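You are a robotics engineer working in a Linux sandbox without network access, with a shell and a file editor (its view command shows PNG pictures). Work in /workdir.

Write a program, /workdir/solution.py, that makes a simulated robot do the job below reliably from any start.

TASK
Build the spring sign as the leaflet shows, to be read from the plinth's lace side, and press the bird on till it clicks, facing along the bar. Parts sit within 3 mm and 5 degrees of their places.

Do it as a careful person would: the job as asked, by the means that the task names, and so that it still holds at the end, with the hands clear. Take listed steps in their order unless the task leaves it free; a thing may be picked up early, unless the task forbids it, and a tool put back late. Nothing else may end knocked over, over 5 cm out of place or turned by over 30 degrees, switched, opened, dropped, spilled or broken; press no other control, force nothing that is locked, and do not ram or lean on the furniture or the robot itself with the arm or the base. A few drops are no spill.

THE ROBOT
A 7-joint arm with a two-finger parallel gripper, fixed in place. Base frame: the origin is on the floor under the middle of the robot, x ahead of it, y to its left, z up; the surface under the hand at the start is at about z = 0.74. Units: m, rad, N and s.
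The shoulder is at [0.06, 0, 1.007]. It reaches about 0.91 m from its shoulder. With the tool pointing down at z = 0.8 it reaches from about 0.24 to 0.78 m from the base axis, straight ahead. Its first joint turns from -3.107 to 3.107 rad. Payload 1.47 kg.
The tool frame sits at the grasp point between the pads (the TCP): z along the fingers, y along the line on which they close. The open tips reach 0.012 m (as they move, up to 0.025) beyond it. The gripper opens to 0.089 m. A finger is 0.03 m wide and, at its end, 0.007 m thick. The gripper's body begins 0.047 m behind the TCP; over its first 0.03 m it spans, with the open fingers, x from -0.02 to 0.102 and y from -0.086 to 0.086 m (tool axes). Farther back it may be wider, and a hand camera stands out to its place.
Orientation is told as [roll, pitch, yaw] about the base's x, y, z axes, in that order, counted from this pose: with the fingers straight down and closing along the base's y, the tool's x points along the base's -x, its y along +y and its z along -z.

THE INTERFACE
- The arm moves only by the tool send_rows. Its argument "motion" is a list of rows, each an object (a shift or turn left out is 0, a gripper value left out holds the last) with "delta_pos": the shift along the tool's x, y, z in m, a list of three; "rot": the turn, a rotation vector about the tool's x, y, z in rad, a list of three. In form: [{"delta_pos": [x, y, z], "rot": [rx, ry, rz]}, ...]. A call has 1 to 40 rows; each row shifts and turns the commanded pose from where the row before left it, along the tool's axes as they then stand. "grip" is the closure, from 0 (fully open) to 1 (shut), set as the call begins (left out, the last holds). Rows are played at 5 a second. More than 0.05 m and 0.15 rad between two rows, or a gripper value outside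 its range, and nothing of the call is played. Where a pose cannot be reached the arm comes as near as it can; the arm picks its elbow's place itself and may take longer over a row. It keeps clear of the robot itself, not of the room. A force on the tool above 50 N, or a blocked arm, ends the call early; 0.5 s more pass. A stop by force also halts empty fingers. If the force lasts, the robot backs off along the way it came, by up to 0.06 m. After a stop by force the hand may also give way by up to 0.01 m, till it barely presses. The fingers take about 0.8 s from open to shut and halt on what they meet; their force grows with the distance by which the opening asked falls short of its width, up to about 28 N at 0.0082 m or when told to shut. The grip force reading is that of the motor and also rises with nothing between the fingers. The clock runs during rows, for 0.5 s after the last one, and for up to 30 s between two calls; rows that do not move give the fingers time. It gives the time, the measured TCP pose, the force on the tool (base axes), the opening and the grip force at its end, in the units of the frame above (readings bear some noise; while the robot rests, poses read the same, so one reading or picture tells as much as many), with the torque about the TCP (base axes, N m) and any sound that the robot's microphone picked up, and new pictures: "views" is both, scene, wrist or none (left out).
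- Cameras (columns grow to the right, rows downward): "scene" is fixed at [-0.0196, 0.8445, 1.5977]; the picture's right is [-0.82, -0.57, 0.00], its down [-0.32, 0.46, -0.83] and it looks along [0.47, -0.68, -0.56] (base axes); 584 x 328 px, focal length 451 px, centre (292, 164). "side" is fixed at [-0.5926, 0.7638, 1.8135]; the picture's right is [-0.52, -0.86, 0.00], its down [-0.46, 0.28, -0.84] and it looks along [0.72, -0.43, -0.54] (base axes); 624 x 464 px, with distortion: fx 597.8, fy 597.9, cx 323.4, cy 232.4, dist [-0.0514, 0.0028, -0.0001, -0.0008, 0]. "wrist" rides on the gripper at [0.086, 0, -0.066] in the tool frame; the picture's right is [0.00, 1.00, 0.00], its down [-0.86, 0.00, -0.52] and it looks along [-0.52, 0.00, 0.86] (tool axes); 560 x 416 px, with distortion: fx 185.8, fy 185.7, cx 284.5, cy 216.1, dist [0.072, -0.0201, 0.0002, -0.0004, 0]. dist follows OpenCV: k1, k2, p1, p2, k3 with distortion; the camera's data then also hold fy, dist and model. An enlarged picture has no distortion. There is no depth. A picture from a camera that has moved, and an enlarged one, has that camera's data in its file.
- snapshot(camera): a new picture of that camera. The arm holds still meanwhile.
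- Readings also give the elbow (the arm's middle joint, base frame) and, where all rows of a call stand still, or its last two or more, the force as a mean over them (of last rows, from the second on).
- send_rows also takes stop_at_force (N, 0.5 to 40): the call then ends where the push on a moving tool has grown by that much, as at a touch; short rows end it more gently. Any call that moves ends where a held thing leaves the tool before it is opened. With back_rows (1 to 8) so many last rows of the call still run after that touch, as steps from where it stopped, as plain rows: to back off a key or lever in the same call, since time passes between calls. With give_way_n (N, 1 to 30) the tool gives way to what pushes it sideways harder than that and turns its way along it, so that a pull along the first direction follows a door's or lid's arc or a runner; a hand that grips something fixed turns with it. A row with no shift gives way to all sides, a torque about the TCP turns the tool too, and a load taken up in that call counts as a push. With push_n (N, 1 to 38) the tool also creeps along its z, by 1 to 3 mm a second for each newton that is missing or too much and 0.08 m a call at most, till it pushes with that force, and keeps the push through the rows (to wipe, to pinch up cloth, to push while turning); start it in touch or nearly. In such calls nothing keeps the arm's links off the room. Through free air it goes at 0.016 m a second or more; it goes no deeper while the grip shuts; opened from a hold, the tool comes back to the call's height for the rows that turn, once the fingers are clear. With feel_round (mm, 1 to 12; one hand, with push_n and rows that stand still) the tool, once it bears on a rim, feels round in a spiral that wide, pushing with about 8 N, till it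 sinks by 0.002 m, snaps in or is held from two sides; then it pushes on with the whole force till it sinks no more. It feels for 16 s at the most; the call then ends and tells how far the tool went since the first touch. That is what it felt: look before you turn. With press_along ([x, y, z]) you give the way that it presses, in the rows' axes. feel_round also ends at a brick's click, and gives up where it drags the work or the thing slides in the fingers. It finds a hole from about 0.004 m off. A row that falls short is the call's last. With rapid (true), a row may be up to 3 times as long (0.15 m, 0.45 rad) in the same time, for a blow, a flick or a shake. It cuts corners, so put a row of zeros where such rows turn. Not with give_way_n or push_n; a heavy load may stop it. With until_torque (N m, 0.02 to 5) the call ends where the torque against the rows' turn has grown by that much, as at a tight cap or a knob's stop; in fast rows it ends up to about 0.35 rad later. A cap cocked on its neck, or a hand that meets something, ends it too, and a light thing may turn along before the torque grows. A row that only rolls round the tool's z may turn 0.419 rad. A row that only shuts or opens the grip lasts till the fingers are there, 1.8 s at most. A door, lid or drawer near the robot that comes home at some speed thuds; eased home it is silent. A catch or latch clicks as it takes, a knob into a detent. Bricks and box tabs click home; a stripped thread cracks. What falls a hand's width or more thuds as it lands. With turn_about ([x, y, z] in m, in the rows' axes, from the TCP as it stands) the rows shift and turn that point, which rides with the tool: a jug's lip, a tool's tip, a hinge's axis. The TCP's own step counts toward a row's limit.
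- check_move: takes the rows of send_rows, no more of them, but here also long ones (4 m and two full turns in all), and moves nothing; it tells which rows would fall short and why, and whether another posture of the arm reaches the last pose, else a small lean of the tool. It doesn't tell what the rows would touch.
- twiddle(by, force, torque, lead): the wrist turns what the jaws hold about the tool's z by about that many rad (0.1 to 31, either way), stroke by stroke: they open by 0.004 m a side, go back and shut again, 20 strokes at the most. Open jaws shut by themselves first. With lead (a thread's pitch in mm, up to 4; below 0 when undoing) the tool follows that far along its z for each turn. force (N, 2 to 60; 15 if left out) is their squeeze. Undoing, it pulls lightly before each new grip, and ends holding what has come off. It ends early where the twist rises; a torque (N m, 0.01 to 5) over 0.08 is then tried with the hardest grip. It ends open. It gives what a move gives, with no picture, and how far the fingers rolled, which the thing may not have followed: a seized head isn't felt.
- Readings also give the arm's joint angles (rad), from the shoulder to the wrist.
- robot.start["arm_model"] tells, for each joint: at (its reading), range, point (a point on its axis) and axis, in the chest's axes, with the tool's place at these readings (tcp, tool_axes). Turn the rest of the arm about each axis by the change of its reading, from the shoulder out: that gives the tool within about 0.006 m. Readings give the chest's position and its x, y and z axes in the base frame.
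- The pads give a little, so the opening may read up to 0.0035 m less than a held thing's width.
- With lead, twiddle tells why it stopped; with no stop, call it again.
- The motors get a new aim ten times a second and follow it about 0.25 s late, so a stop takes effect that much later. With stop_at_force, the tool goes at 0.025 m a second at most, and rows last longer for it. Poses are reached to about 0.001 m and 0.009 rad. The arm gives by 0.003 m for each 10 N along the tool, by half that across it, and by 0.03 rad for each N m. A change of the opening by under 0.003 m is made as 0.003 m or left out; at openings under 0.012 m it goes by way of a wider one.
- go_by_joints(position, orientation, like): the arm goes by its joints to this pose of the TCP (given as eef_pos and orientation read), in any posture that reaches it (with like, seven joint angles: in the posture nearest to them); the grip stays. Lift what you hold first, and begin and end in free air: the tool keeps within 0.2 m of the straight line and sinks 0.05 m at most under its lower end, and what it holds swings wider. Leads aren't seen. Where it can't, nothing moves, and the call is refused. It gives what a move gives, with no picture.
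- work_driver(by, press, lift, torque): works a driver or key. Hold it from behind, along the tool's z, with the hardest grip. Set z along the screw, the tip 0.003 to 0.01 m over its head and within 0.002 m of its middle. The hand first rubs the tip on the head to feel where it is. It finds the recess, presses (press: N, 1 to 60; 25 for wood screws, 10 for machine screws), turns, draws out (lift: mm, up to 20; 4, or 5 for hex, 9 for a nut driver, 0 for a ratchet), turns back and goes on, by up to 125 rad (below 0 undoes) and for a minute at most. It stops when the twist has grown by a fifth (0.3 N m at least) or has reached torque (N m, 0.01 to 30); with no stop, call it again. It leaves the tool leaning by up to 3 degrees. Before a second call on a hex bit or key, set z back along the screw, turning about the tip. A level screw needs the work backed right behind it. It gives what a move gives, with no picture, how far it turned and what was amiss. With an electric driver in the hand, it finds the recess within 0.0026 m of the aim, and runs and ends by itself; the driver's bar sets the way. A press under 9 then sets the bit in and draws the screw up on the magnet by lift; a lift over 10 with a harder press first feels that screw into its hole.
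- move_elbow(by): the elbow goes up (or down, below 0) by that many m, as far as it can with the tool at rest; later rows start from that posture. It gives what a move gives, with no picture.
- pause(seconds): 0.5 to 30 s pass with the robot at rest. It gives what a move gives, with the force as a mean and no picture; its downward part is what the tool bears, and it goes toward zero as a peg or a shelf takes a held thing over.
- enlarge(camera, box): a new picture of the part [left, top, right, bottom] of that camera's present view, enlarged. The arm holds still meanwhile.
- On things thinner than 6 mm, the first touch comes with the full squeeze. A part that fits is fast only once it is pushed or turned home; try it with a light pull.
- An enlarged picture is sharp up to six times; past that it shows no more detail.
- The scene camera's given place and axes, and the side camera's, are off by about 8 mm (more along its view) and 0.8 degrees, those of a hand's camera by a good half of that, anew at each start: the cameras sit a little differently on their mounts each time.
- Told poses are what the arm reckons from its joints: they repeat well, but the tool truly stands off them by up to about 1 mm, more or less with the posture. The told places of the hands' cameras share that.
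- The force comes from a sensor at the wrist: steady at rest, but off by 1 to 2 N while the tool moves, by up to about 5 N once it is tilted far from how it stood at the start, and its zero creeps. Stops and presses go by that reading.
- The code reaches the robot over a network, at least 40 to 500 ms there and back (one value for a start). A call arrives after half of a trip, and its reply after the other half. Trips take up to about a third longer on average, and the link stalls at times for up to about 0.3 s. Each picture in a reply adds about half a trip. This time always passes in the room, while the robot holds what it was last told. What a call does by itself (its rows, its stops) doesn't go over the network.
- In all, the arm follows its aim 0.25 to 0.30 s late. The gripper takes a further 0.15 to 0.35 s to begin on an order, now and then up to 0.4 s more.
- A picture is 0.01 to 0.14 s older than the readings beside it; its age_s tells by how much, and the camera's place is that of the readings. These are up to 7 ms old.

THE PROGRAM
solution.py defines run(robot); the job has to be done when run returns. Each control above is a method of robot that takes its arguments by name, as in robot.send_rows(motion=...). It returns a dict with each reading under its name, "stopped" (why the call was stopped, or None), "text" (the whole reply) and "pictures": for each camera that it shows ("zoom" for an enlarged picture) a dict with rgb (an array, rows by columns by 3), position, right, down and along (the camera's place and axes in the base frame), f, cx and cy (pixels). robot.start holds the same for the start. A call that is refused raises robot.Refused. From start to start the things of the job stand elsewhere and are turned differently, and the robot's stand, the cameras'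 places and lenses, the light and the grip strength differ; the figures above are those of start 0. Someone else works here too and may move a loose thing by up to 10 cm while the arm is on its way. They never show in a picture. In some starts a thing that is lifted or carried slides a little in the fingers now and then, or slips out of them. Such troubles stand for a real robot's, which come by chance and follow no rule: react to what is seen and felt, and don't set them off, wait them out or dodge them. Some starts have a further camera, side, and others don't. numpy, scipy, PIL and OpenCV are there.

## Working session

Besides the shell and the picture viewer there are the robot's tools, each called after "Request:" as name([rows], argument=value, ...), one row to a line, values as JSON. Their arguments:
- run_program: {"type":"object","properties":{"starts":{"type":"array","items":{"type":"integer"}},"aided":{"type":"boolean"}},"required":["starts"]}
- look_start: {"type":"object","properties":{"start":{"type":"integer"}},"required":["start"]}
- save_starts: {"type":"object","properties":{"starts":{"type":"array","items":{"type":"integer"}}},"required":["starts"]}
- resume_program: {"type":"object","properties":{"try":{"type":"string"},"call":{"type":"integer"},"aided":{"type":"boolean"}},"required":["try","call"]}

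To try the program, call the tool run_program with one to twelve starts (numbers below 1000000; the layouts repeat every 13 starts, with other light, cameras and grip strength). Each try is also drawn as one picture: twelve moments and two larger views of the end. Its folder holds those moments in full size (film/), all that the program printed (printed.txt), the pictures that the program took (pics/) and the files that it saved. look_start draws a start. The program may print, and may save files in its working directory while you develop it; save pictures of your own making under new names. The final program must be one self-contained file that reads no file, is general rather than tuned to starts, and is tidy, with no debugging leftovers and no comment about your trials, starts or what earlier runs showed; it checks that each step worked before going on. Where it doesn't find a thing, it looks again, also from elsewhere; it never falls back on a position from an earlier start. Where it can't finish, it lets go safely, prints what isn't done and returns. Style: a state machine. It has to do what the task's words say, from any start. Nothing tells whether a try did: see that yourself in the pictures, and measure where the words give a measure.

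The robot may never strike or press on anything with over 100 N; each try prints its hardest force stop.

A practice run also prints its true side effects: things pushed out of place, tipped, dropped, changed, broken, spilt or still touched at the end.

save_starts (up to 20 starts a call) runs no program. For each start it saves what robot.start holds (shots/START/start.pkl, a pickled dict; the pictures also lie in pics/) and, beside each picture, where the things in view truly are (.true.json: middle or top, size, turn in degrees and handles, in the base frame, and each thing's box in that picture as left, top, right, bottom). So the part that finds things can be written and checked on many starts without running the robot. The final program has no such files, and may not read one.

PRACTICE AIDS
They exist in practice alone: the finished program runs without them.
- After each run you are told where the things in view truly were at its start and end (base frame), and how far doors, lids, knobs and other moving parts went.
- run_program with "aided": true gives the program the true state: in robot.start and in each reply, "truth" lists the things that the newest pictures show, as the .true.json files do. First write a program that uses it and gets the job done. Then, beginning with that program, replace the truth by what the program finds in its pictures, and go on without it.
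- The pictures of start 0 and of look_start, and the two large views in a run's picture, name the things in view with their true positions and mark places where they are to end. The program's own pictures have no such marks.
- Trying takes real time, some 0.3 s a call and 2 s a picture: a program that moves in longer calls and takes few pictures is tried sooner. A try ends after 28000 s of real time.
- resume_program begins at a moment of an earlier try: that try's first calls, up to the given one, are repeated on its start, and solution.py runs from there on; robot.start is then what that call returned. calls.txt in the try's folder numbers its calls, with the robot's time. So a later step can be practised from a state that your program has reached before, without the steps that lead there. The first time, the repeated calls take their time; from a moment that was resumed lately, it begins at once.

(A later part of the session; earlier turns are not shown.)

```bash
cd /workdir && ls && wc -l dev/[a-k]_*.py dev/z_note.py && cat build.sh && cat mkresume.py
```

```text
build.sh
dev
dev_old1
dev_old2
dev_old3
dev_old4
lay.py
mkresume.py
mont.py
nt
pics
runs
shots
solution.py
start0
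v
    95 dev/a_geom.py
   152 dev/b_solid.py
    86 dev/c_cat.py
   229 dev/d_view.py
   306 dev/e_find.py
   210 dev/f_arm.py
   436 dev/g_plan.py
   659 dev/h_machine.py
    70 dev/z_note.py
  2243 total
#!/bin/bash
# dev build: modules + notes (+ extra file)
cd /workdir && cat dev/[a-k]_*.py dev/z_note.py $1 > solution.py && python3 -c "import ast;ast.parse(open('solution.py').read())"
"""mkresume.py RUN START CALL [state]: dev build that takes up the builder's state of that moment."""
import sys,pickle,base64,subprocess,zlib
run,start,call=sys.argv[1],sys.argv[2],int(sys.argv[3])
S=pickle.load(open(f'/workdir/runs/{run}_start{start}/states.pkl','rb'))
if call not in S: print([(k,v[0]) for k,v in S.items() if abs(k-call)<25]);sys.exit(1)
name,d=S[call];name=sys.argv[4] if len(sys.argv)>4 else name
extra=sys.argv[5] if len(sys.argv)>5 else ''
open('/workdir/dev/xr.py','w').write(f'''
def run(robot):
    import base64,zlib
    d=_pickle.loads(zlib.decompress(base64.b64decode({base64.b64encode(zlib.compress(pickle.dumps(d)))!r})))
    def init(s,robot):
        s.robot,s.clicks=robot,0;s.kinematics=Kinematics.__new__(Kinematics);s.kinematics.__dict__.update(d['kin'])
        s.camera=Camera.__new__(Camera);s.camera.__dict__.update(d['cam']);s.take(robot.pause(seconds=.5))
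    Arm.__init__=init
    _calls[0]={call}
    b=SignBuilder(_Counted(robot))
    for k in('level','calibrated','bar_has_room','overviews','sinkings','held','idle_force'): setattr(b,k,d[k])
    b.__dict__.update(d.get('all',{{}}))
    b.table=Table.__new__(Table);b.table.__dict__.update(d['table'])
    for t,(p,f,n) in zip(b.things,d['things']): t.pose,t.fitted=p,f
    b.part=None if d['part'] is None else b.things[d['part']]
    if d['move'] is not None:
        g=Grasp.__new__(Grasp);g.__dict__.update(d['move'][0]);b.move=Move(g,*d['move'][1:])
    {extra}
    b.run(State.{name})
''')
subprocess.run(['/workdir/build.sh','dev/xr.py']);print(name)
```

```bash
cd /workdir && cat dev/h_machine.py
```

```text
# ---------------------------------------------------------------- the state machine

class State(Enum):
    SURVEY = "find the plinth and the table"
    CALIBRATE = "measure the camera's mount and find the lace side"
    TAKE_STOCK = "see where every thing is now"
    CHOOSE = "choose the next part in the leaflet's order"
    LOCATE = "look at that part closely"
    PLAN = "choose a grasp, and where to leave the part"
    DRAG = "draw a part that can't be grasped into the open"
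    APPROACH = "go over the part and see that it is still there"
    GRIP = "take the part and lift it"
    CARRY = "bring the part over where it is to go"
    SET_DOWN = "put the part on the table"
    LINE_UP = "line the part up over its place"
    STRAIGHTEN = "straighten a part that sits askew in its place"
    HOOK_ON = "get both ends of the bar over the posts"
    SINK = "lower the part into its place"
    PRESS_ON = "press the bird on till it clicks"
    BACK_OUT = "lift the part off a rim, to try again"
    LET_GO = "open and draw back"
    VERIFY = "see that the part sits in its place"
    INSPECT = "look the whole sign over"
    RECOVER = "get clear after trouble"
    FINISH = "let go, draw back and tell what is left"


OVERVIEW = [(0.46, 0.27), (0.66, 0.17), (0.66, -0.17), (0.46, -0.27), (0.46, 0.0)]
OVERVIEW_HEIGHT = 1.04
NEARLY_KNOWN = np.array([1.5 * MM, 1.5 * MM, 0.3 * MM, 0.001, 0.001, 0.02])
NEARLY_SEATED = np.array([2 * MM, 0.5 * MM, 3 * MM, 0.05, 0.05, 0.05])
AIMS = 1.3 * MM * np.array([(0, 0), (0, 0), (1, 0), (-1, 0), (0, 1), (0, -1), (1.5, 1.5), (-1.5, -1.5), (1.5, -1.5), (-1.5, 1.5)])
HARDEST_PRESS = 38
FRESH_STARTS = (State.TAKE_STOCK, State.PLAN, State.RECOVER)
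PATIENCE = 30    # so many fresh starts may go by before one more part is fitted


def station(x, y):
    """A tool pose high over the table, with the camera looking straight down."""
    return within_reach(frame((x, y, OVERVIEW_HEIGHT), tool_axes(0, 0.54)))


class SignBuilder:
    """Each state is a method that does one step, checks it, and gives the next state."""

    def __init__(self, robot):
        self.arm = Arm(robot)
        self.plinth = Thing("plinth", PLINTH, [])
        self.leaflet = Thing("leaflet", LEAFLET, ["white"], heart=(0, 0.03, 0.045))
        self.holder = Thing("post holder", HOLDER, ["brown"], likenesses=HALF_TURNS)
        self.letters = [letter_part(name, slot) for slot, name in enumerate(LETTERS)]
        self.posts = [post_part("left post", 0), post_part("right post", 1)]
        self.bar = bar_part()
        self.bird = bird_part(self.bar)
        self.parts = [*self.letters, *self.posts, self.bar, self.bird]
        self.things = [self.plinth, self.leaflet, self.bar, self.holder, *self.letters, *self.posts, self.bird]
        self.level, self.table, self.views = TABLE_LEVEL, None, []
        self.part = self.move = self.held = self.idle_force = None
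        self.calibrated = self.stock_taken = self.bar_has_room = False
        self.tries = self.most_fitted = self.overviews = self.sinkings = self.bar_shifts = 0
        self.inspected, self.doubted = [], set()

    def run(self, state=State.SURVEY):
        while state is not State.FINISH and self.tries < PATIENCE:
            note("state", self, state)
            self.tries += state in FRESH_STARTS
            try:
                state = getattr(self, state.name.lower())()
            except (Trouble, self.arm.robot.Refused) as trouble:
                print(f"Trouble while trying to {state.value}: {trouble}")
                note("trouble", self, state.name, trouble, self.arm.tool)
                state = State.RECOVER
            if len(self.fitted()) > self.most_fitted:
                self.most_fitted, self.tries = len(self.fitted()), 0
        self.finish()

    def fitted(self):
        return [part for part in self.parts if part.fitted]

    # ---- moving

    def bodies(self, *but):
        return [thing.body for thing in self.things if thing.pose is not None and thing not in but]

    def bodies_near(self, part):
        return [thing.body for thing in self.fitted() if apart(thing.pose, part.pose)[0] < 0.15]

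    def ways_to(self, goal, headroom):
        """The clear ways to the pose, and those of them that the joints can follow."""
        arm, holding = self.arm, self.held is not None
        ways = list(routes(arm, goal, self.bodies(self.part) if holding else self.bodies(), self.level + headroom,
                           (self.part.shape, self.held) if holding else None))
        return ways, (way for way in ways if arm.kinematics.can_follow(way, arm.joints))

    def unwind(self):
        """Go high over the near side of the table, and bring the joints back to their usual posture there."""
        ways, smooth = self.ways_to(station(*OVERVIEW[-1]), 0.15)
        if ways:
            self.arm.follow(next(smooth, ways[0]))
            self.arm.unwind()
        note("unwound", self, self.arm.joints)

    def travel(self, goal, headroom=0.1):
        """Go to the pose over the things on the table."""
        arm = self.arm
        way = next(self.ways_to(goal, headroom)[1], None)
        if way is None or self.held is None and arm.twist()[0] > 2:
            self.unwind()
            way = next(self.ways_to(goal, headroom)[1], None)
        if way is None:
            raise Trouble("no clear way")
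        note("from", self)
        arm.follow(way)
        arm.elbow_up()
        note("went", self, goal)
        if self.held is not None:
            self.part.pose = arm.tool @ self.held
        if apart(arm.tool, goal)[0] > 12 * MM or apart(arm.tool, goal)[1] > 0.1:
            raise Trouble("the arm fell short")

    def open_wide(self):
        if self.held is None and self.arm.opening < FULL_OPENING - 5 * MM:
            self.arm.open_to(FULL_OPENING)

    def pose_for(self, end):
        """The tool's pose that puts the held part at that pose."""
        return end @ inv(self.held)

    def place_of(self, part):
        return self.plinth.pose @ part.place

    def seat_for(self, part):
        """Where the part can go in now: at its place, but for the bird, which follows the bar's peg."""
        place = self.place_of(part)
        return frame(apply(self.bar.pose, BAR_HEIGHT * UP), place[:3, :3]) if part is self.bird else place

    def is_lodged(self, part):
        """Whether the part is in its hole or on its peg, straight or not."""
        x, y, z = apply(inv(self.place_of(part)), part.pose[:3, 3])
        return np.hypot(x, y) < 10 * MM and abs(z) < 0.6 * part.sink and lean_of(part.pose) < 0.2

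    def sits_well(self, part):
        middle = frame(part.shape.middle)
        distance, angle = min((apart(self.place_of(part) @ turn @ middle, part.pose @ middle)
                               for turn in part.likenesses), key=lambda gap: gap[1])
        if part.shape is POST:
            return distance < 3 * MM and lean_of(part.pose) < 1.6 * DEG
        return distance < 2.7 * MM and angle < 4 * DEG and (part is not self.bird or self.arm.clicks > 0)

    # ---- looking

    def overview(self):
        """Whole pictures of the table from high above it, from somewhat other places each time."""
        shift = 0.04 * (self.overviews > 0) * rot((0, 0, 2.4 * self.overviews)) @ X_AXIS
        self.overviews, self.views = self.overviews + 1, []
        self.open_wide()
        stations = [station(*(spot + shift[:2])) for spot in OVERVIEW]
        for tool, gap in zip(stations, box_gaps(*hand_boxes(stations, FULL_OPENING), self.bodies())):
            with suppress(Trouble):
                self.travel(raised(tool, 0.1 * (gap < 30 * MM)), 0.15)
                self.views.append(self.arm.look())
        if len(self.views) < 3:
            raise Trouble("too few views of the table")

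    def close_view(self, shape, pose, hiders, direction, margin=25 * MM):
        """An enlarged picture of the shape from about that direction, past the hiders; None if there is no such view."""
        tool = viewpoint(self.arm, shape, pose, unit(direction), self.bodies(), self.level + 0.11, hiders)
        if tool is None:
            return None
        self.travel(tool)
        return self.look_at(shape, pose, margin)

    def views_from_front(self, shape, pose, hiders):
        self.open_wide()
        ways = [self.plinth.pose[:3, :3] @ (side, -0.7, 1) for side in (0.6, -0.6)]
        views = [self.close_view(shape, pose, hiders, way) or self.close_view(shape, pose, [], way) for way in ways]
        if not any(views):
            raise Trouble("no view from the front")
        return [view for view in views if view]

    def look_at(self, shape, pose, margin=8 * MM):
        return self.arm.look(apply(pose, shape.box_corners(margin)))

    def look_closely(self, part, pose, margin=8 * MM):
        """Enlarged pictures of the part at that pose, and of its details."""
        return [self.look_at(shape, pose, margin) for shape in (part.shape, *part.details)]

    def shows(self, thing, views):
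        """How well the thing shows in the views where it is believed to be."""
        heart = apply(thing.pose, thing.heart)
        return likeness(thing, thing.pose, windows_at(thing, heart, views, self.bodies(thing)))

    def find(self, thing, views):
        """Look for the thing in the views.  Gives its lead over any other way that it might lie."""
        guess = thing.pose
        if thing in self.parts:
            thing.pose = self.place_of(thing)
            if self.shows(thing, views) > 0.3 and self.measure_seat(thing, views) > 0.7 and self.shows(thing, views) > 0.45:
                return 1.0
        thing.pose = None
        if thing in self.posts and self.find_in_holder(thing, views):
            return 1.0
        found = search(thing, views, self.bodies(), self.table, guess)
        if not found or found[0][0] < 0.25:
            return 0.0
        best, thing.pose, _ = found[0]
        rivals = [score for score, pose, _ in found if not same_pose(thing, thing.pose, pose, 0.01, 0.5)]
        return best - max(rivals, default=0)

    def find_in_holder(self, post, views):
        if self.holder.pose is None:
            return False
        taken = [other.pose for other in self.posts if other.pose is not None]
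        for seat in sorted((self.holder.pose @ seat for seat in HOLDER_SEATS), key=lambda T: np.hypot(*T[:2, 3])):
            if all(apart(seat, pose)[0] > 15 * MM for pose in taken):
                post.pose, support = fit(POST, seat, views, ON_TABLE * (0.3, 0.3, 1, 10, 10, 0.001),
                                         others=self.bodies(post))
                if support > 0.4 and self.shows(post, views) > 0.35:
                    return True
        post.pose = None
        return False

    def move_plinth(self, pose):
        """Take that as the plinth's pose; what is fitted goes along with it."""
        for thing in self.fitted():
            thing.pose = pose @ inv(self.plinth.pose) @ thing.pose
        self.plinth.pose = pose

    def track_plinth(self, views):
        """Correct the plinth's pose by the views.  False if it doesn't show there."""
        guesses = [self.plinth.pose @ frame((x * MM, y * MM, 0)) for x in (0, 4, -4) for y in (0, 4, -4)]
        posts = self.posts if all(post.fitted for post in self.posts) else []
        pose, support = fit_from(PLINTH_AND_POSTS if posts else PLINTH, guesses, views,
                                 NEARLY_KNOWN * (2, 2, 1, 1, 1, 1), 0.8, others=self.bodies(self.plinth, *posts))
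        note("base", self, support, inv(self.plinth.pose) @ pose)
        if support > 0.6:
            self.move_plinth(pose)
        return support > 0.6

    def gauge_hold(self):
        """Measure how the part sits in the fingers.  Gives the pictures, or None if they don't tell."""
        part, tool = self.part, self.arm.tool
        if self.arm.opening < 5 * MM:
            raise Trouble(f"the {part.name} isn't between the fingers")
        views = self.look_closely(part, tool @ self.held, 12 * MM)
        note("data", self, "hold", views, self.held)
        pose, support = fit_held(part, self.held, views, self.bodies_near(part))
        note("hold", self, views[-1], pose, support)
        if support < (0.35 if same_pose(part, pose, tool @ self.held, 2 * MM, 0.02) else 0.5):
            return None
        self.held, part.pose = inv(tool) @ pose, pose
        return views

    def measure_seat(self, part, views):
        """Take the part to be at its place, or proud or leaning there, and measure it.  Gives the support."""
        place = self.place_of(part)
        root = raised(place, PLINTH_TOP - HOLE_DEPTH - part.place[2, 3])
        guesses = [raised(place, share * part.sink) for share in (0, 0.25, 0.5, 0.75, 1)]
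        guesses += [root @ turned(x * DEG, y * DEG) @ inv(root) @ place for x, y in product((0, 2.3, -2.3), repeat=2)][1:]
        doubt = NEARLY_SEATED * (1, 4 if part is self.bird else 1, 1, 1, 1, 0.001 if part.shape is POST else 1)
        part.pose, support = fit_from(part.shape, guesses, views, doubt, 0.8, others=self.bodies(part),
                                      pivot=None if part is self.bird else root)
        return support

    def has_gone(self, thing, view):
        """Whether the view shows that the thing is no longer where it was."""
        hidden = view.covered(self.bodies(thing)) | ~view.clear_of_hand
        shown = np.concatenate([view.mask(colour)[(view.outline(prisms, thing.pose) > 0) & ~hidden]
                                for colour, prisms in thing.painted.items()])
        return len(shown) > 120 and shown.mean() < 0.25

    # ---- the states: getting to know the table

    def survey(self):
        self.overview()
        self.arm.camera.balance(np.vstack([view.raw for view in self.views]))
        score, self.plinth.pose = find_plinth(self.views, self.level)
        if score < 0.3:
            raise Trouble("the plinth doesn't show")
        self.table = Table(self.views, self.level)
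        self.find(self.leaflet, self.views)
        return State.CALIBRATE

    def calibrate(self):
        camera, views, mount = self.arm.camera, [], self.arm.camera.mount
        top = apply(self.plinth.pose, PLINTH_TOP * UP)
        along = wrap(2 * (yaw_of(self.plinth.pose) - bearing_of(top) + np.pi / 2)) / 2 + bearing_of(top) - np.pi / 2
        for turn, tilt, slant, distance in ((-1.2, 0, 0.55, 0.3), (0, 0, 0.3, 0.26), (0.5, 0.5, 0, 0.28),
                                            (1.57, 0.6, -0.25, 0.27), (2.64, -0.3, 0.6, 0.3), (3.14, 0, 0.3, 0.26)):
            axes = tool_axes(along + turn, tilt)
            eye = top + distance * rot((0, 0, along + turn)) @ rot((0, slant, 0)) @ UP
            with suppress(Trouble):
                self.travel(within_reach(frame(eye - axes @ camera.mount[:3, 3], axes)), 0.15)
                views.append(self.look_at(*self.plinth.body, 15 * MM))
        if len(views) < 4:
            raise Trouble("too few views of the plinth")
        pose, support = fit_mount(self.plinth.pose, views)
< truncated lines 300-329 >
...ey=lambda T: apart(T, self.plinth.pose)[1])
        self.move_plinth(fit(PLINTH, pose, views, ON_TABLE, (6, 4, 3, 2))[0])
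        if not self.track_plinth(views):
            raise Trouble("the plinth doesn't show")

    # ---- the states: taking a part

    def choose(self):
        part = self.part = next((part for part in self.parts if not part.fitted), None)
        if part in (self.bar, None) and self.inspected != self.fitted():
            return State.INSPECT
        if part is None:
            return State.FINISH
        if not self.bar_has_room and self.bar.pose is not None:
            self.bar_has_room = self.bar_shifts > 2 or self.plan_room_for_bar() is None
            if not self.bar_has_room:
                part = self.part = self.bar
                self.bar_shifts += 1
        if part.pose is None:
            return State.TAKE_STOCK
        return State.VERIFY if self.is_lodged(part) else State.LOCATE

    def plan_room_for_bar(self):
        """A move of the bar away from the plinth, if the letters would bar the way to it later."""
        later = [(part.shape, self.plinth.pose @ part.place) for part in self.letters + self.posts]
        later += self.bodies(self.bar, *self.letters, *self.posts)
        return plan_shift(self.bar, self.bodies(self.bar), later, self.table, self.arm.kinematics)

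    def locate(self):
        part, views = self.part, []
        self.open_wide()
        inward = unit((SHOULDER - part.pose[:3, 3]) * (1, 1, 0))
        face = part.pose[:3, 1] * np.sign(part.pose[:3, 1] @ inward)
        upright = lean_of(part.pose) < 0.3 and part.shape is not POST
        for turn in (-40, 40, 140, -140):
            direction = rot((0, 0, turn * DEG)) @ (face if upright else inward) * 0.8 + UP
            view = self.close_view(*part.body, self.bodies(part), direction)
            views += [view] * (view is not None)
            if len(views) < 2:
                continue
            note("data", self, "locate", views, part.pose)
            lead = self.find(part, views)
            note("located", self, views, lead)
            if part.pose is None:
                return State.TAKE_STOCK
            if lead > 0.06:
                break
        return State.VERIFY if self.is_lodged(part) else State.PLAN

    def plan(self):
        part = self.part
        if part is self.bar and not self.bar_has_room:
            self.move = self.plan_room_for_bar()
            self.bar_has_room = self.move is None
        else:
            self.move = plan_move(part, self.seat_for(part), self.bodies(part), self.table, self.arm.kinematics,
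                                  direct=self.is_lodged(part))
        note("planned", self)
        return State.APPROACH if self.move else State.DRAG if self.bar_has_room else State.CHOOSE

    def drag(self):
        arm, part = self.arm, self.part
        plan = plan_drag(part, self.bodies(part), self.table, arm.kinematics)
        if plan is None:
            raise Trouble(f"the {part.name} is out of the hand's reach")
        tool, shift = plan
        note("drag", self, tool, shift / MM)
        arm.open_to(0)
        self.travel(raised(tool, LIFT))
        arm.settle(raised(tool, 12 * MM), tolerance=MM)
        if not arm.touch(raised(tool, -12 * MM), 2, 2 * MM):
            raise Trouble(f"the fingertips didn't meet the {part.name}")
        note("touched", self, inv(tool) @ arm.tool, arm.force)
        arm.press(5, rows=4)
        start = arm.tool
        note("touched", self, inv(tool) @ arm.tool, arm.force)
        arm.wipe(shift, 5)
        note("dragged", self, frame(arm.tool[:3, 3] - start[:3, 3]), arm.force, arm.stopped)
        part.pose = shifted(part.pose, (arm.tool - start)[:3, 3] * (1, 1, 0))
        arm.glide(raised(arm.tool, LIFT), 10 * MM)
        return State.LOCATE

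    def approach(self):
        part, move = self.part, self.move
        self.travel(shifted(move.start @ move.grasp.entry, (LIFT + 10 * MM) * way_in(move.start @ move.grasp.tool)))
        views = self.look_closely(part, move.start)
        note("data", self, "hover", views, move.start)
        part.pose, support = fit(part.shape, move.start, views, NEARLY_KNOWN, others=self.bodies(part))
        note("hover", self, views[0], part.pose, support)
        if support < 0.7:
            part.pose = None
            raise Trouble(f"the {part.name} isn't where it was")
        wide = self.arm.look()
        note("data", self, "wide", [wide], None)
        for thing in (self.bar, self.holder, self.bird, *self.letters):
            near = thing.pose is not None and apart(thing.pose, part.pose)[0] < 0.15 + thing.shape.radius
            if near and not thing.fitted and (thing, part) not in self.doubted and self.has_gone(thing, wide):
                self.doubted.add((thing, part))
                raise Trouble(f"the {thing.name} isn't where it was")
        return State.GRIP

    def grip(self):
        arm, part, grasp = self.arm, self.part, self.move.grasp
        entry = part.pose @ grasp.entry
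        arm.open_to(grasp.opening)
        arm.settle(shifted(entry, LIFT * way_in(part.pose @ grasp.tool)))
        if arm.touch(entry, 5, 5 * MM):
            part.distrust(grasp)
            raise Trouble(f"the hand met something on its way down to the {part.name}")
        arm.settle(entry)
        arm.open_to(0)
        note("closed", self, entry)
        if abs(arm.opening - grasp.width) > 4 * MM:
            part.distrust(grasp)
            raise Trouble(f"the fingers didn't close on the {part.name} as they should")
        self.held = inv(arm.tool) @ part.pose if grasp.entry is grasp.tool else inv(grasp.tool)
        self.sinkings = 0
        if self.move.final and self.is_lodged(part):
            return State.STRAIGHTEN
        arm.glide(raised(arm.tool, LIFT), 10 * MM)
        if not self.gauge_hold():
            part.distrust(grasp)
            self.move.end, self.move.final = self.move.start, False
        return State.CARRY

    # ---- the states: leaving a part

    def aim_at(self, place):
        """End the move at the place, turned the way that was planned."""
        move = self.move
        move.end = min((place @ turn for turn in self.part.likenesses), key=lambda T: apart(T, move.end)[1])

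    def carry(self):
        part, move, bodies = self.part, self.move, self.bodies(self.part)
        if move.final:
            self.aim_at(self.seat_for(part))
        if plan_leaving(move.grasp, self.held, [move.end], bodies, self.level, self.arm.kinematics) is None:
            self.plan_aside()
        goal = self.pose_for(self.lookout())
        self.travel(goal, 0.1 if apart(self.arm.tool, goal)[0] > 0.1 else 0.02)
        return State.LINE_UP if move.final else State.SET_DOWN

    def lookout(self):
        """Where the held part waits over its goal, so that the camera sees both."""
        part, move = self.part, self.move
        above = raised(move.end, 25 * MM + part.sink * move.final)
        if part is self.bar and move.final:
            return shifted(above, 50 * MM * (above @ inv(self.held))[:3, 0] - 80 * MM * self.plinth.pose[:3, 1])
        return above

    def plan_aside(self):
        """Change the move, so that the held part is put on the table at another spot, or else back."""
        part, move = self.part, self.move
        bodies = self.bodies(part) + [(part.shape, move.end)] * (not move.final)
        end = plan_leaving(move.grasp, self.held, rest_poses(part, part.rests, bodies, self.table), bodies,
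                           self.level, self.arm.kinematics)
        note("aside", self, end)
        move.end, move.final = move.start if end is None else end, False

    def set_down(self):
        arm, end = self.arm, self.move.end
        self.gauge_hold()
        arm.settle(self.pose_for(raised(end, 20 * MM)), tolerance=MM)
        touched = arm.touch(raised(arm.tool, -45 * MM), 2.5, 2.5 * MM)
        note("sunk", self, end)
        if not touched:
            raise Trouble(f"the {self.part.name} didn't meet the table")
        return State.LET_GO

    def line_up(self):
        arm, part, move = self.arm, self.part, self.move
        views = self.gauge_hold()
        if views is None:
            self.plan_aside()
            return State.CARRY
        if part is self.bird:
            self.track_bar()
            arm.clicks = 0
        elif not self.track_plinth(views[:1]):
            raise Trouble("the plinth isn't where it was")
        self.aim_at(self.seat_for(part))
        if part is self.bar:
            arm.glide(self.pose_for(raised(move.end, part.sink + 25 * MM)))
        offset = np.r_[AIMS[self.sinkings], part.sink + (4 if part is self.bar else 7) * MM]
        above = shifted(move.end, self.plinth.pose[:3, :3] @ offset)
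        arm.settle(self.pose_for(above), self.held[None, :3, 3])
        note("lined", self, views[0], above)
        self.idle_force = arm.force
        return State.HOOK_ON if part is self.bar else State.SINK

    def straighten(self):
        self.idle_force = self.arm.force
        self.aim_at(self.place_of(self.part))
        self.arm.settle(self.pose_for(raised(self.move.end, self.proud_by() + MM)), self.held[None, :3, 3], 0.8 * MM)
        note("sunk", self, self.move.end)
        return State.SINK

    def track_bar(self):
        views = self.look_closely(self.bar, self.bar.pose)
        pose, support = fit(*self.bar.body, views, NEARLY_KNOWN * (2, 2, 2, 1, 1, 1), others=self.bodies(self.bar))
        note("bar", self, support, inv(self.bar.pose) @ pose)
        note("pic", self, views[1], (BAR, pose))
        if support < 0.6:
            raise Trouble("the bar isn't where it was")
        self.bar.pose = pose

    def proud_by(self):
        """How far the held part is above its place."""
        return (self.arm.tool @ self.held)[2, 3] - self.move.end[2, 3]

    def hook_on(self):
        arm, idle_torque = self.arm, self.arm.torque
        for _ in range(6):
            arm.glide(raised(arm.tool, -1.7 * MM))
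            if np.linalg.norm(arm.torque - idle_torque) > 0.25 or arm.force[2] - self.idle_force[2] > 4:
                note("sunk", self, self.move.end)
                return State.BACK_OUT
        return State.SINK

    def sink(self):
        arm, part = self.arm, self.part
        touched = arm.touch(raised(arm.tool, -self.proud_by() - 11 * MM), 5)
        note("sunk", self, self.move.end)
        slack = (7 if part.shape is POST else 3) * MM
        if touched and self.proud_by() > (slack if part is self.bird else 1.5 * MM):
            arm.press(8)
            note("felt", self, self.move.end)
        if touched and self.proud_by() > slack and part not in (self.bar, self.bird):
            arm.press(8, feel_round=3)
            note("felt", self, self.move.end)
        if not touched or self.proud_by() > slack:
            return State.BACK_OUT
        if part is self.bird:
            return State.PRESS_ON
        arm.ease_off(self.upright(), self.idle_force)
        return State.LET_GO

    def upright(self):
        """The tool's pose with the held part at the end of its move."""
        return self.pose_for(self.move.end)

    def back_out(self):
        self.arm.glide(raised(self.arm.tool, self.part.sink + 25 * MM - self.proud_by()), 5 * MM)
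        self.sinkings += 1
        if self.sinkings == len(AIMS):
            self.plan_aside()
        return State.CARRY

    def press_on(self):
        arm = self.arm
        for _ in range(25):
            if arm.clicks or arm.force[2] - self.idle_force[2] > HARDEST_PRESS:
                break
            arm.bear_down(self.upright(), 3 * MM)
            note("pushed", self, self.move.end)
        arm.ease_off(self.upright(), self.idle_force)
        note("eased", self, self.move.end)
        return State.LET_GO

    def let_go(self):
        arm = self.arm
        self.held, self.part.pose = None, self.move.end
        arm.open_to(self.move.grasp.opening)
        arm.glide(raised(arm.tool, LIFT + 10 * MM), 10 * MM)
        return State.CHOOSE if self.stock_taken else State.TAKE_STOCK

    def verify(self):
        part = self.part
        views = self.views_from_front(*part.body, self.bodies(part))
        self.track_plinth(views)
        note("data", self, "verify", views, None)
        support = self.measure_seat(part, views)
        note("verified", self, views, support, part, self.place_of(part))
        part.fitted = support > 0.45 and self.sits_well(part)
        if part.fitted or support > 0.55:
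            return State.CHOOSE if part.fitted else State.PLAN
        part.pose = None
        return State.TAKE_STOCK

    # ---- the states: trouble, and the end

    def inspect(self):
        views = self.views_from_front(PLINTH_AND_POSTS, self.plinth.pose, [])
        self.track_plinth(views)
        note("data", self, "inspect", views, None)
        bearers = self.posts * self.bar.fitted + [self.bar] * self.bird.fitted
        for part in [part for part in self.fitted() if part not in bearers]:
            pose, support = part.pose, self.measure_seat(part, views)
            note("verified", self, [], support, part, self.place_of(part))
            sound, part.pose = support > 0.45 and self.sits_well(part), pose
            if not sound and (part, self.most_fitted) not in self.doubted:
                self.doubted.add((part, self.most_fitted))
                self.part = part
                return State.VERIFY
        self.inspected = self.fitted()
        return State.CHOOSE

    def recover(self):
        arm = self.arm
        self.views, self.stock_taken = [], False
        arm.wait(1.0)
        if self.held is not None and arm.opening < 5 * MM:
            self.held = self.part.pose = None
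        if self.held is None and 5 * MM < arm.opening < FULL_OPENING - 5 * MM:
            arm.open_to(max(arm.opening + 12 * MM, self.move.grasp.opening))
        rise = max(self.level + 0.2 - arm.tool[2, 3], 0.03) if self.held is None else 0.03
        arm.glide(within_reach(raised(arm.tool, rise)), 10 * MM)
        if self.held is not None:
            self.gauge_hold()
            self.plan_aside()
            return State.CARRY
        return State.TAKE_STOCK if self.calibrated else State.SURVEY

    def finish(self):
        arm = self.arm
        if self.held is not None:
            with suppress(Trouble, arm.robot.Refused):
                self.plan_aside()
                self.carry()
            with suppress(Trouble, arm.robot.Refused):
                arm.touch(raised(arm.tool, self.level - arm.tool[2, 3]), 3)
            self.held = None
            arm.open_to(self.move.grasp.opening)
        with suppress(Trouble, arm.robot.Refused):
            self.travel(station(*OVERVIEW[-1]), 0.15)
        missing = [part.name for part in self.parts if not part.fitted]
        print("Not done: " + ", ".join(missing) + "." if missing else "The sign is built.")


def run(robot):
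    SignBuilder(robot).run()
```

```bash
cd /workdir && sed -n 296,332p dev/h_machine.py; cat dev/f_arm.py
```

```text
                views.append(self.look_at(*self.plinth.body, 15 * MM))
        if len(views) < 4:
            raise Trouble("too few views of the plinth")
        pose, support = fit_mount(self.plinth.pose, views)
        shares = [lace_share(pose @ turn, views + self.views) for turn in HALF_TURNS]
        note("calibrated", self, support, shares, pose)
        if support < 0.85 or shares == [None, None]:
            camera.mount = mount
            raise Trouble("the views of the plinth don't agree")
        self.plinth.pose = pose @ HALF_TURNS[np.argmax([0.3 if share is None else share for share in shares])]
        self.level = self.table.level = pose[2, 3]
        self.leaflet.pose, self.calibrated = None, True
        return State.TAKE_STOCK

    def take_stock(self):
        if not self.views:
            self.overview()
        views, self.views = self.views, []
        note("data", self, "stock", views, None)
        if not self.track_plinth(views):
            self.refind_plinth(views)
        loose = [thing for thing in self.things[1:] if not thing.fitted]
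        for thing in loose:
            if thing.pose is not None and self.shows(thing, views) < 0.4:
                thing.pose = None
        for thing in loose[self.leaflet.pose is not None:]:
            self.find(thing, views)
            note("found", self, thing, 0)
        self.stock_taken = True
        return State.CHOOSE

    def refind_plinth(self, views):
        _, pose = find_plinth(views, self.level)
        pose = min((pose @ turn for turn in HALF_TURNS), key=lambda T: apart(T, self.plinth.pose)[1])
        self.move_plinth(fit(PLINTH, pose, views, ON_TABLE, (6, 4, 3, 2))[0])
        if not self.track_plinth(views):
            raise Trouble("the plinth doesn't show")
# ---------------------------------------------------------------- the arm

FINGERS_DOWN = np.diag([-1.0, 1.0, -1.0])
SHOULDER = np.array([0.06, 0.0, 1.007])
WRIST_REACH = 0.642
WRIST_HALF = np.array([0.09, 0.05, 0.055])


def tool_axes(heading, tilt=0.0):
    """The tool's axes with the camera toward the heading and the fingers tilted that way."""
    return rot((0, 0, heading + np.pi)) @ FINGERS_DOWN @ rot((0, tilt, 0))


def lean_and_heading(tool):
    """The level turn that leans the tool from straight down, and its heading without that lean."""
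    z = tool[:3, 2]
    lean = unit(np.cross(-UP, z)) * np.arccos(np.clip(-z[2], -1, 1))
    return lean, yaw_of(rot(-lean) @ tool[:3, :3])


def bearing_of(point):
    return np.arctan2(point[..., 1] - SHOULDER[1], point[..., 0] - SHOULDER[0])


def wrist_links(tools):
    """For each tool pose, about where the wrist's link lies (a frame) and how far its joint is from the shoulder."""
    z = tools[:, :3, 2]
    root = tools[:, :3, 3] - 0.247 * z
    inward = 0.85 * unit((SHOULDER - root) * (1, 1, 0)) - 0.5 * UP
    side = unit(inward - (inward * z).sum(1, keepdims=True) * z)
    links = np.tile(np.eye(4), (len(tools), 1, 1))
    links[:, :3] = np.stack([side, np.cross(z, side), z, root + 0.038 * side], -1)
    return links, np.linalg.norm(root + 0.076 * side - SHOULDER, axis=1)


class Kinematics:
    """The arm's joints, from the model that the robot gives."""

    def __init__(self, start):
        model, axes, origin = start["arm_model"], np.array(start["chest axes"]).T, start["chest position"]
        self.zero, self.range = np.array(model["at"]), np.array(model["range"])
        self.points, self.axes = np.array(model["point"]) @ axes.T + origin, unit(np.array(model["axis"]) @ axes.T)
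        self.tool = frame(axes @ model["tcp"] + origin,
                          Rotation.from_matrix(axes @ np.array(model["tool_axes"]).T).as_matrix())

    def forward(self, joints):
        T, points, axes = np.eye(4), [], []
        for point, axis, angle in zip(self.points, self.axes, joints - self.zero):
            points.append(apply(T, point))
            axes.append(T[:3, :3] @ axis)
            R = rot(axis * angle)
            T = T @ frame(point - R @ point, R)
        return T @ self.tool, np.array(points), np.array(axes)

    def elbow(self, joints):
        return self.forward(joints)[1][3]

    def solve(self, tool, joints):
        """Joint angles near the given ones that reach the pose, or None."""
        joints = np.array(joints, float)
        low, high = self.range[:, 0] + 0.04, self.range[:, 1] - 0.04
        for _ in range(60):
            T, points, axes = self.forward(joints)
            error = np.r_[tool[:3, 3] - T[:3, 3], 0.3 * rotvec(tool[:3, :3] @ T[:3, :3].T)]
            if np.linalg.norm(error) < 0.3 * MM:
                return joints
            J = np.r_[np.cross(axes, T[:3, 3] - points).T, 0.3 * axes.T]
            ease = np.where((joints < low + 0.01) | (joints > high - 0.01), 0.01, [1, 1, 0.3, 1, 1, 1, 1])
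            step = ease * (J.T @ np.linalg.solve(J * ease @ J.T + 1e-4 * np.eye(6), error))
            joints = np.clip(joints + step * min(1, 0.3 / np.abs(step).max()), low, high)
        return None

    def posture(self, tool):
        """Joint angles for the pose with the elbow up, or None."""
        bearing = bearing_of(tool[:3, 3])
        roll = wrap(bearing - lean_and_heading(tool)[1])
        return self.solve(tool, [bearing, 0.3, 0, 1.5, 0, 1.2, np.clip(roll, -2.9, 2.9)])

    def strain(self, tool):
        """How near the pose brings shoulder or wrist to flipping over, from 0 up; infinite if out of reach."""
        joints = self.posture(tool)
        return np.inf if joints is None else max(0.1 - joints[1], 0) + max(0.4 - joints[5], 0)

    def can_follow(self, poses, joints):
        for pose in poses:
            before, joints = joints, self.solve(pose, joints)
            if joints is None or np.abs(joints - before).max() > 0.7:
                return False
        return True


class Trouble(Exception):
    """A step didn't go as it should."""


class Arm:
    """The robot's calls, in terms of tool poses in the base frame."""

    def __init__(self, robot):
        self.robot, self.kinematics, self.clicks = robot, Kinematics(robot.start), 0
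        self.take(robot.start)
        self.camera = Camera(robot.start["pictures"]["wrist"], self.tool)

    def take(self, reply):
        axes = Rotation.from_euler("xyz", reply["orientation"]).as_matrix() @ FINGERS_DOWN
        self.tool, self.joints = frame(reply["eef_pos"], axes), np.array(reply["joint angles"])
        self.opening = reply["grip_width"]
        self.force, self.torque = np.array(reply["wrist_force"]), np.array(reply["wrist_torque"])
        self.stopped, self.told = reply.get("stopped") or "", reply.get("text", "")
        heard = [line for line in self.told.splitlines() if line.startswith("heard")]
        self.clicks += any(sound in line for line in heard for sound in ("snap", "click"))

    def send(self, rows, **options):
        """Play the rows.  Any stop is trouble, but for a touch that was asked for."""
        self.take(self.robot.send_rows(motion=rows, **options))
        if "left the tool" in self.stopped or self.stopped and not {"stop_at_force", "push_n"} & set(options):
            raise Trouble(self.stopped.split(";")[0])

    def follow(self, poses, **options):
        """Pass through the poses, a row for each, till a touch ends the move."""
        steps = [inv(a) @ b for a, b in zip([self.tool, *poses], poses)]
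        rows = [{"delta_pos": step[:3, 3].tolist(), "rot": rotvec(step[:3, :3]).tolist()} for step in steps]
        for first in range(0, len(rows), 40):
            self.send(rows[first:first + 40], **options)
            if self.stopped:
                break

    def glide(self, goal, pace=20 * MM, **options):
        """Go straight to the pose, by that much a row at most."""
        distance, angle = apart(self.tool, goal)
        count = int(max(distance / pace, angle / 0.1)) + 1
        self.follow([blend(self.tool, goal, (k + 1) / count) for k in range(count)], **options)

    def touch(self, goal, force, pace=4 * MM):
        """Go straight toward the pose.  True if the tool met something on the way."""
        self.glide(goal, pace, stop_at_force=force)
        return bool(self.stopped)

    def settle(self, goal, points=np.zeros((1, 3)), tolerance=0.5 * MM):
        """Correct the pose till those points of the tool are where the goal has them."""
        for attempt in range(6):
            miss = np.linalg.norm((apply(self.tool, points) - apply(goal, points)) * (1, 1, 0.3), axis=1).max()
            if miss < tolerance * (1 + 0.1 * attempt) and apart(self.tool, goal)[1] < 0.012:
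                break
            self.glide(goal if attempt < 2 else blend(self.tool, goal, 0.6), 10 * MM)

    def open_to(self, opening):
        self.send([{}], grip=float(np.clip(1 - opening / FULL_OPENING, 0, 1)))

    def wait(self, seconds=0.5):
        self.take(self.robot.pause(seconds=seconds))

    def twist(self):
        """How far the joints are from the usual posture for this pose, and that posture."""
        usual = self.kinematics.posture(self.tool)
        return (0.0, None) if usual is None else (np.abs(usual - self.joints)[:6].max(), usual)

    def elbow_up(self):
        """Bring the elbow back over the arm if it has swung out."""
        twist, usual = self.twist()
        if twist and np.linalg.norm(self.kinematics.elbow(usual) - self.kinematics.elbow(self.joints)) > 0.07:
            self.take(self.robot.move_elbow(by=0.3))

    def unwind(self):
        """In free air, bring all joints back to the usual posture."""
        self.elbow_up()
        twist, usual = self.twist()
        if twist > 0.4:
            angles = Rotation.from_matrix(self.tool[:3, :3] @ FINGERS_DOWN).as_euler("xyz")
            with suppress(self.robot.Refused):
                self.take(self.robot.go_by_joints(position=self.tool[:3, 3].tolist(), orientation=angles.tolist(),
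                                                  like=usual.tolist()))
            self.wait()

    def press(self, force, rows=5, **options):
        """Push straight down with that force."""
        self.send([{}] * rows, push_n=force, press_along=(-self.tool[2, :3]).tolist(), **options)

    def wipe(self, shift, force):
        """Draw the tool along by the shift while it pushes down, till something stands in the way."""
        strokes, idle = int(np.linalg.norm(shift) / (20 * MM)) + 1, self.force
        for _ in range(strokes):
            self.glide(shifted(self.tool, shift / strokes), 5 * MM, push_n=force, press_along=(-self.tool[2, :3]).tolist())
            note("wiped", None, self.tool, self.force)
            if np.linalg.norm((self.force - idle)[:2]) > 2 * force:
                break

    def bear_down(self, upright, depth):
        """Aim that much deeper, and take back the sideways drift from the upright pose that a load brings."""
        self.glide(raised(upright, self.tool[2, 3] - depth - upright[2, 3]))

    def ease_off(self, upright, idle):
        """Draw back till the tool bears about the idle force again."""
        for _ in range(25):
            if self.force[2] - idle[2] < 2.5:
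                break
            self.bear_down(upright, -2.5 * MM)

    def look(self, points=None):
        """A picture from where the hand is: the whole view, or enlarged round the points."""
        size = self.camera.size
        corner, span = np.zeros(2), size
        if points is not None:
            U = np.clip(self.camera.pixels(self.tool, points), 0, size)
            span = size * np.clip(((np.ptp(U, axis=0) + 12) / size).max(), 1 / 5, 1)
            corner = np.clip((U.min(0) + U.max(0) - span) / 2, 0, size - span)
        reply = self.robot.enlarge(camera="wrist", box=[int(v) for v in (*corner, *(corner + span))])
        return View(reply["pictures"]["zoom"], self.tool, self.opening, self.camera)
```

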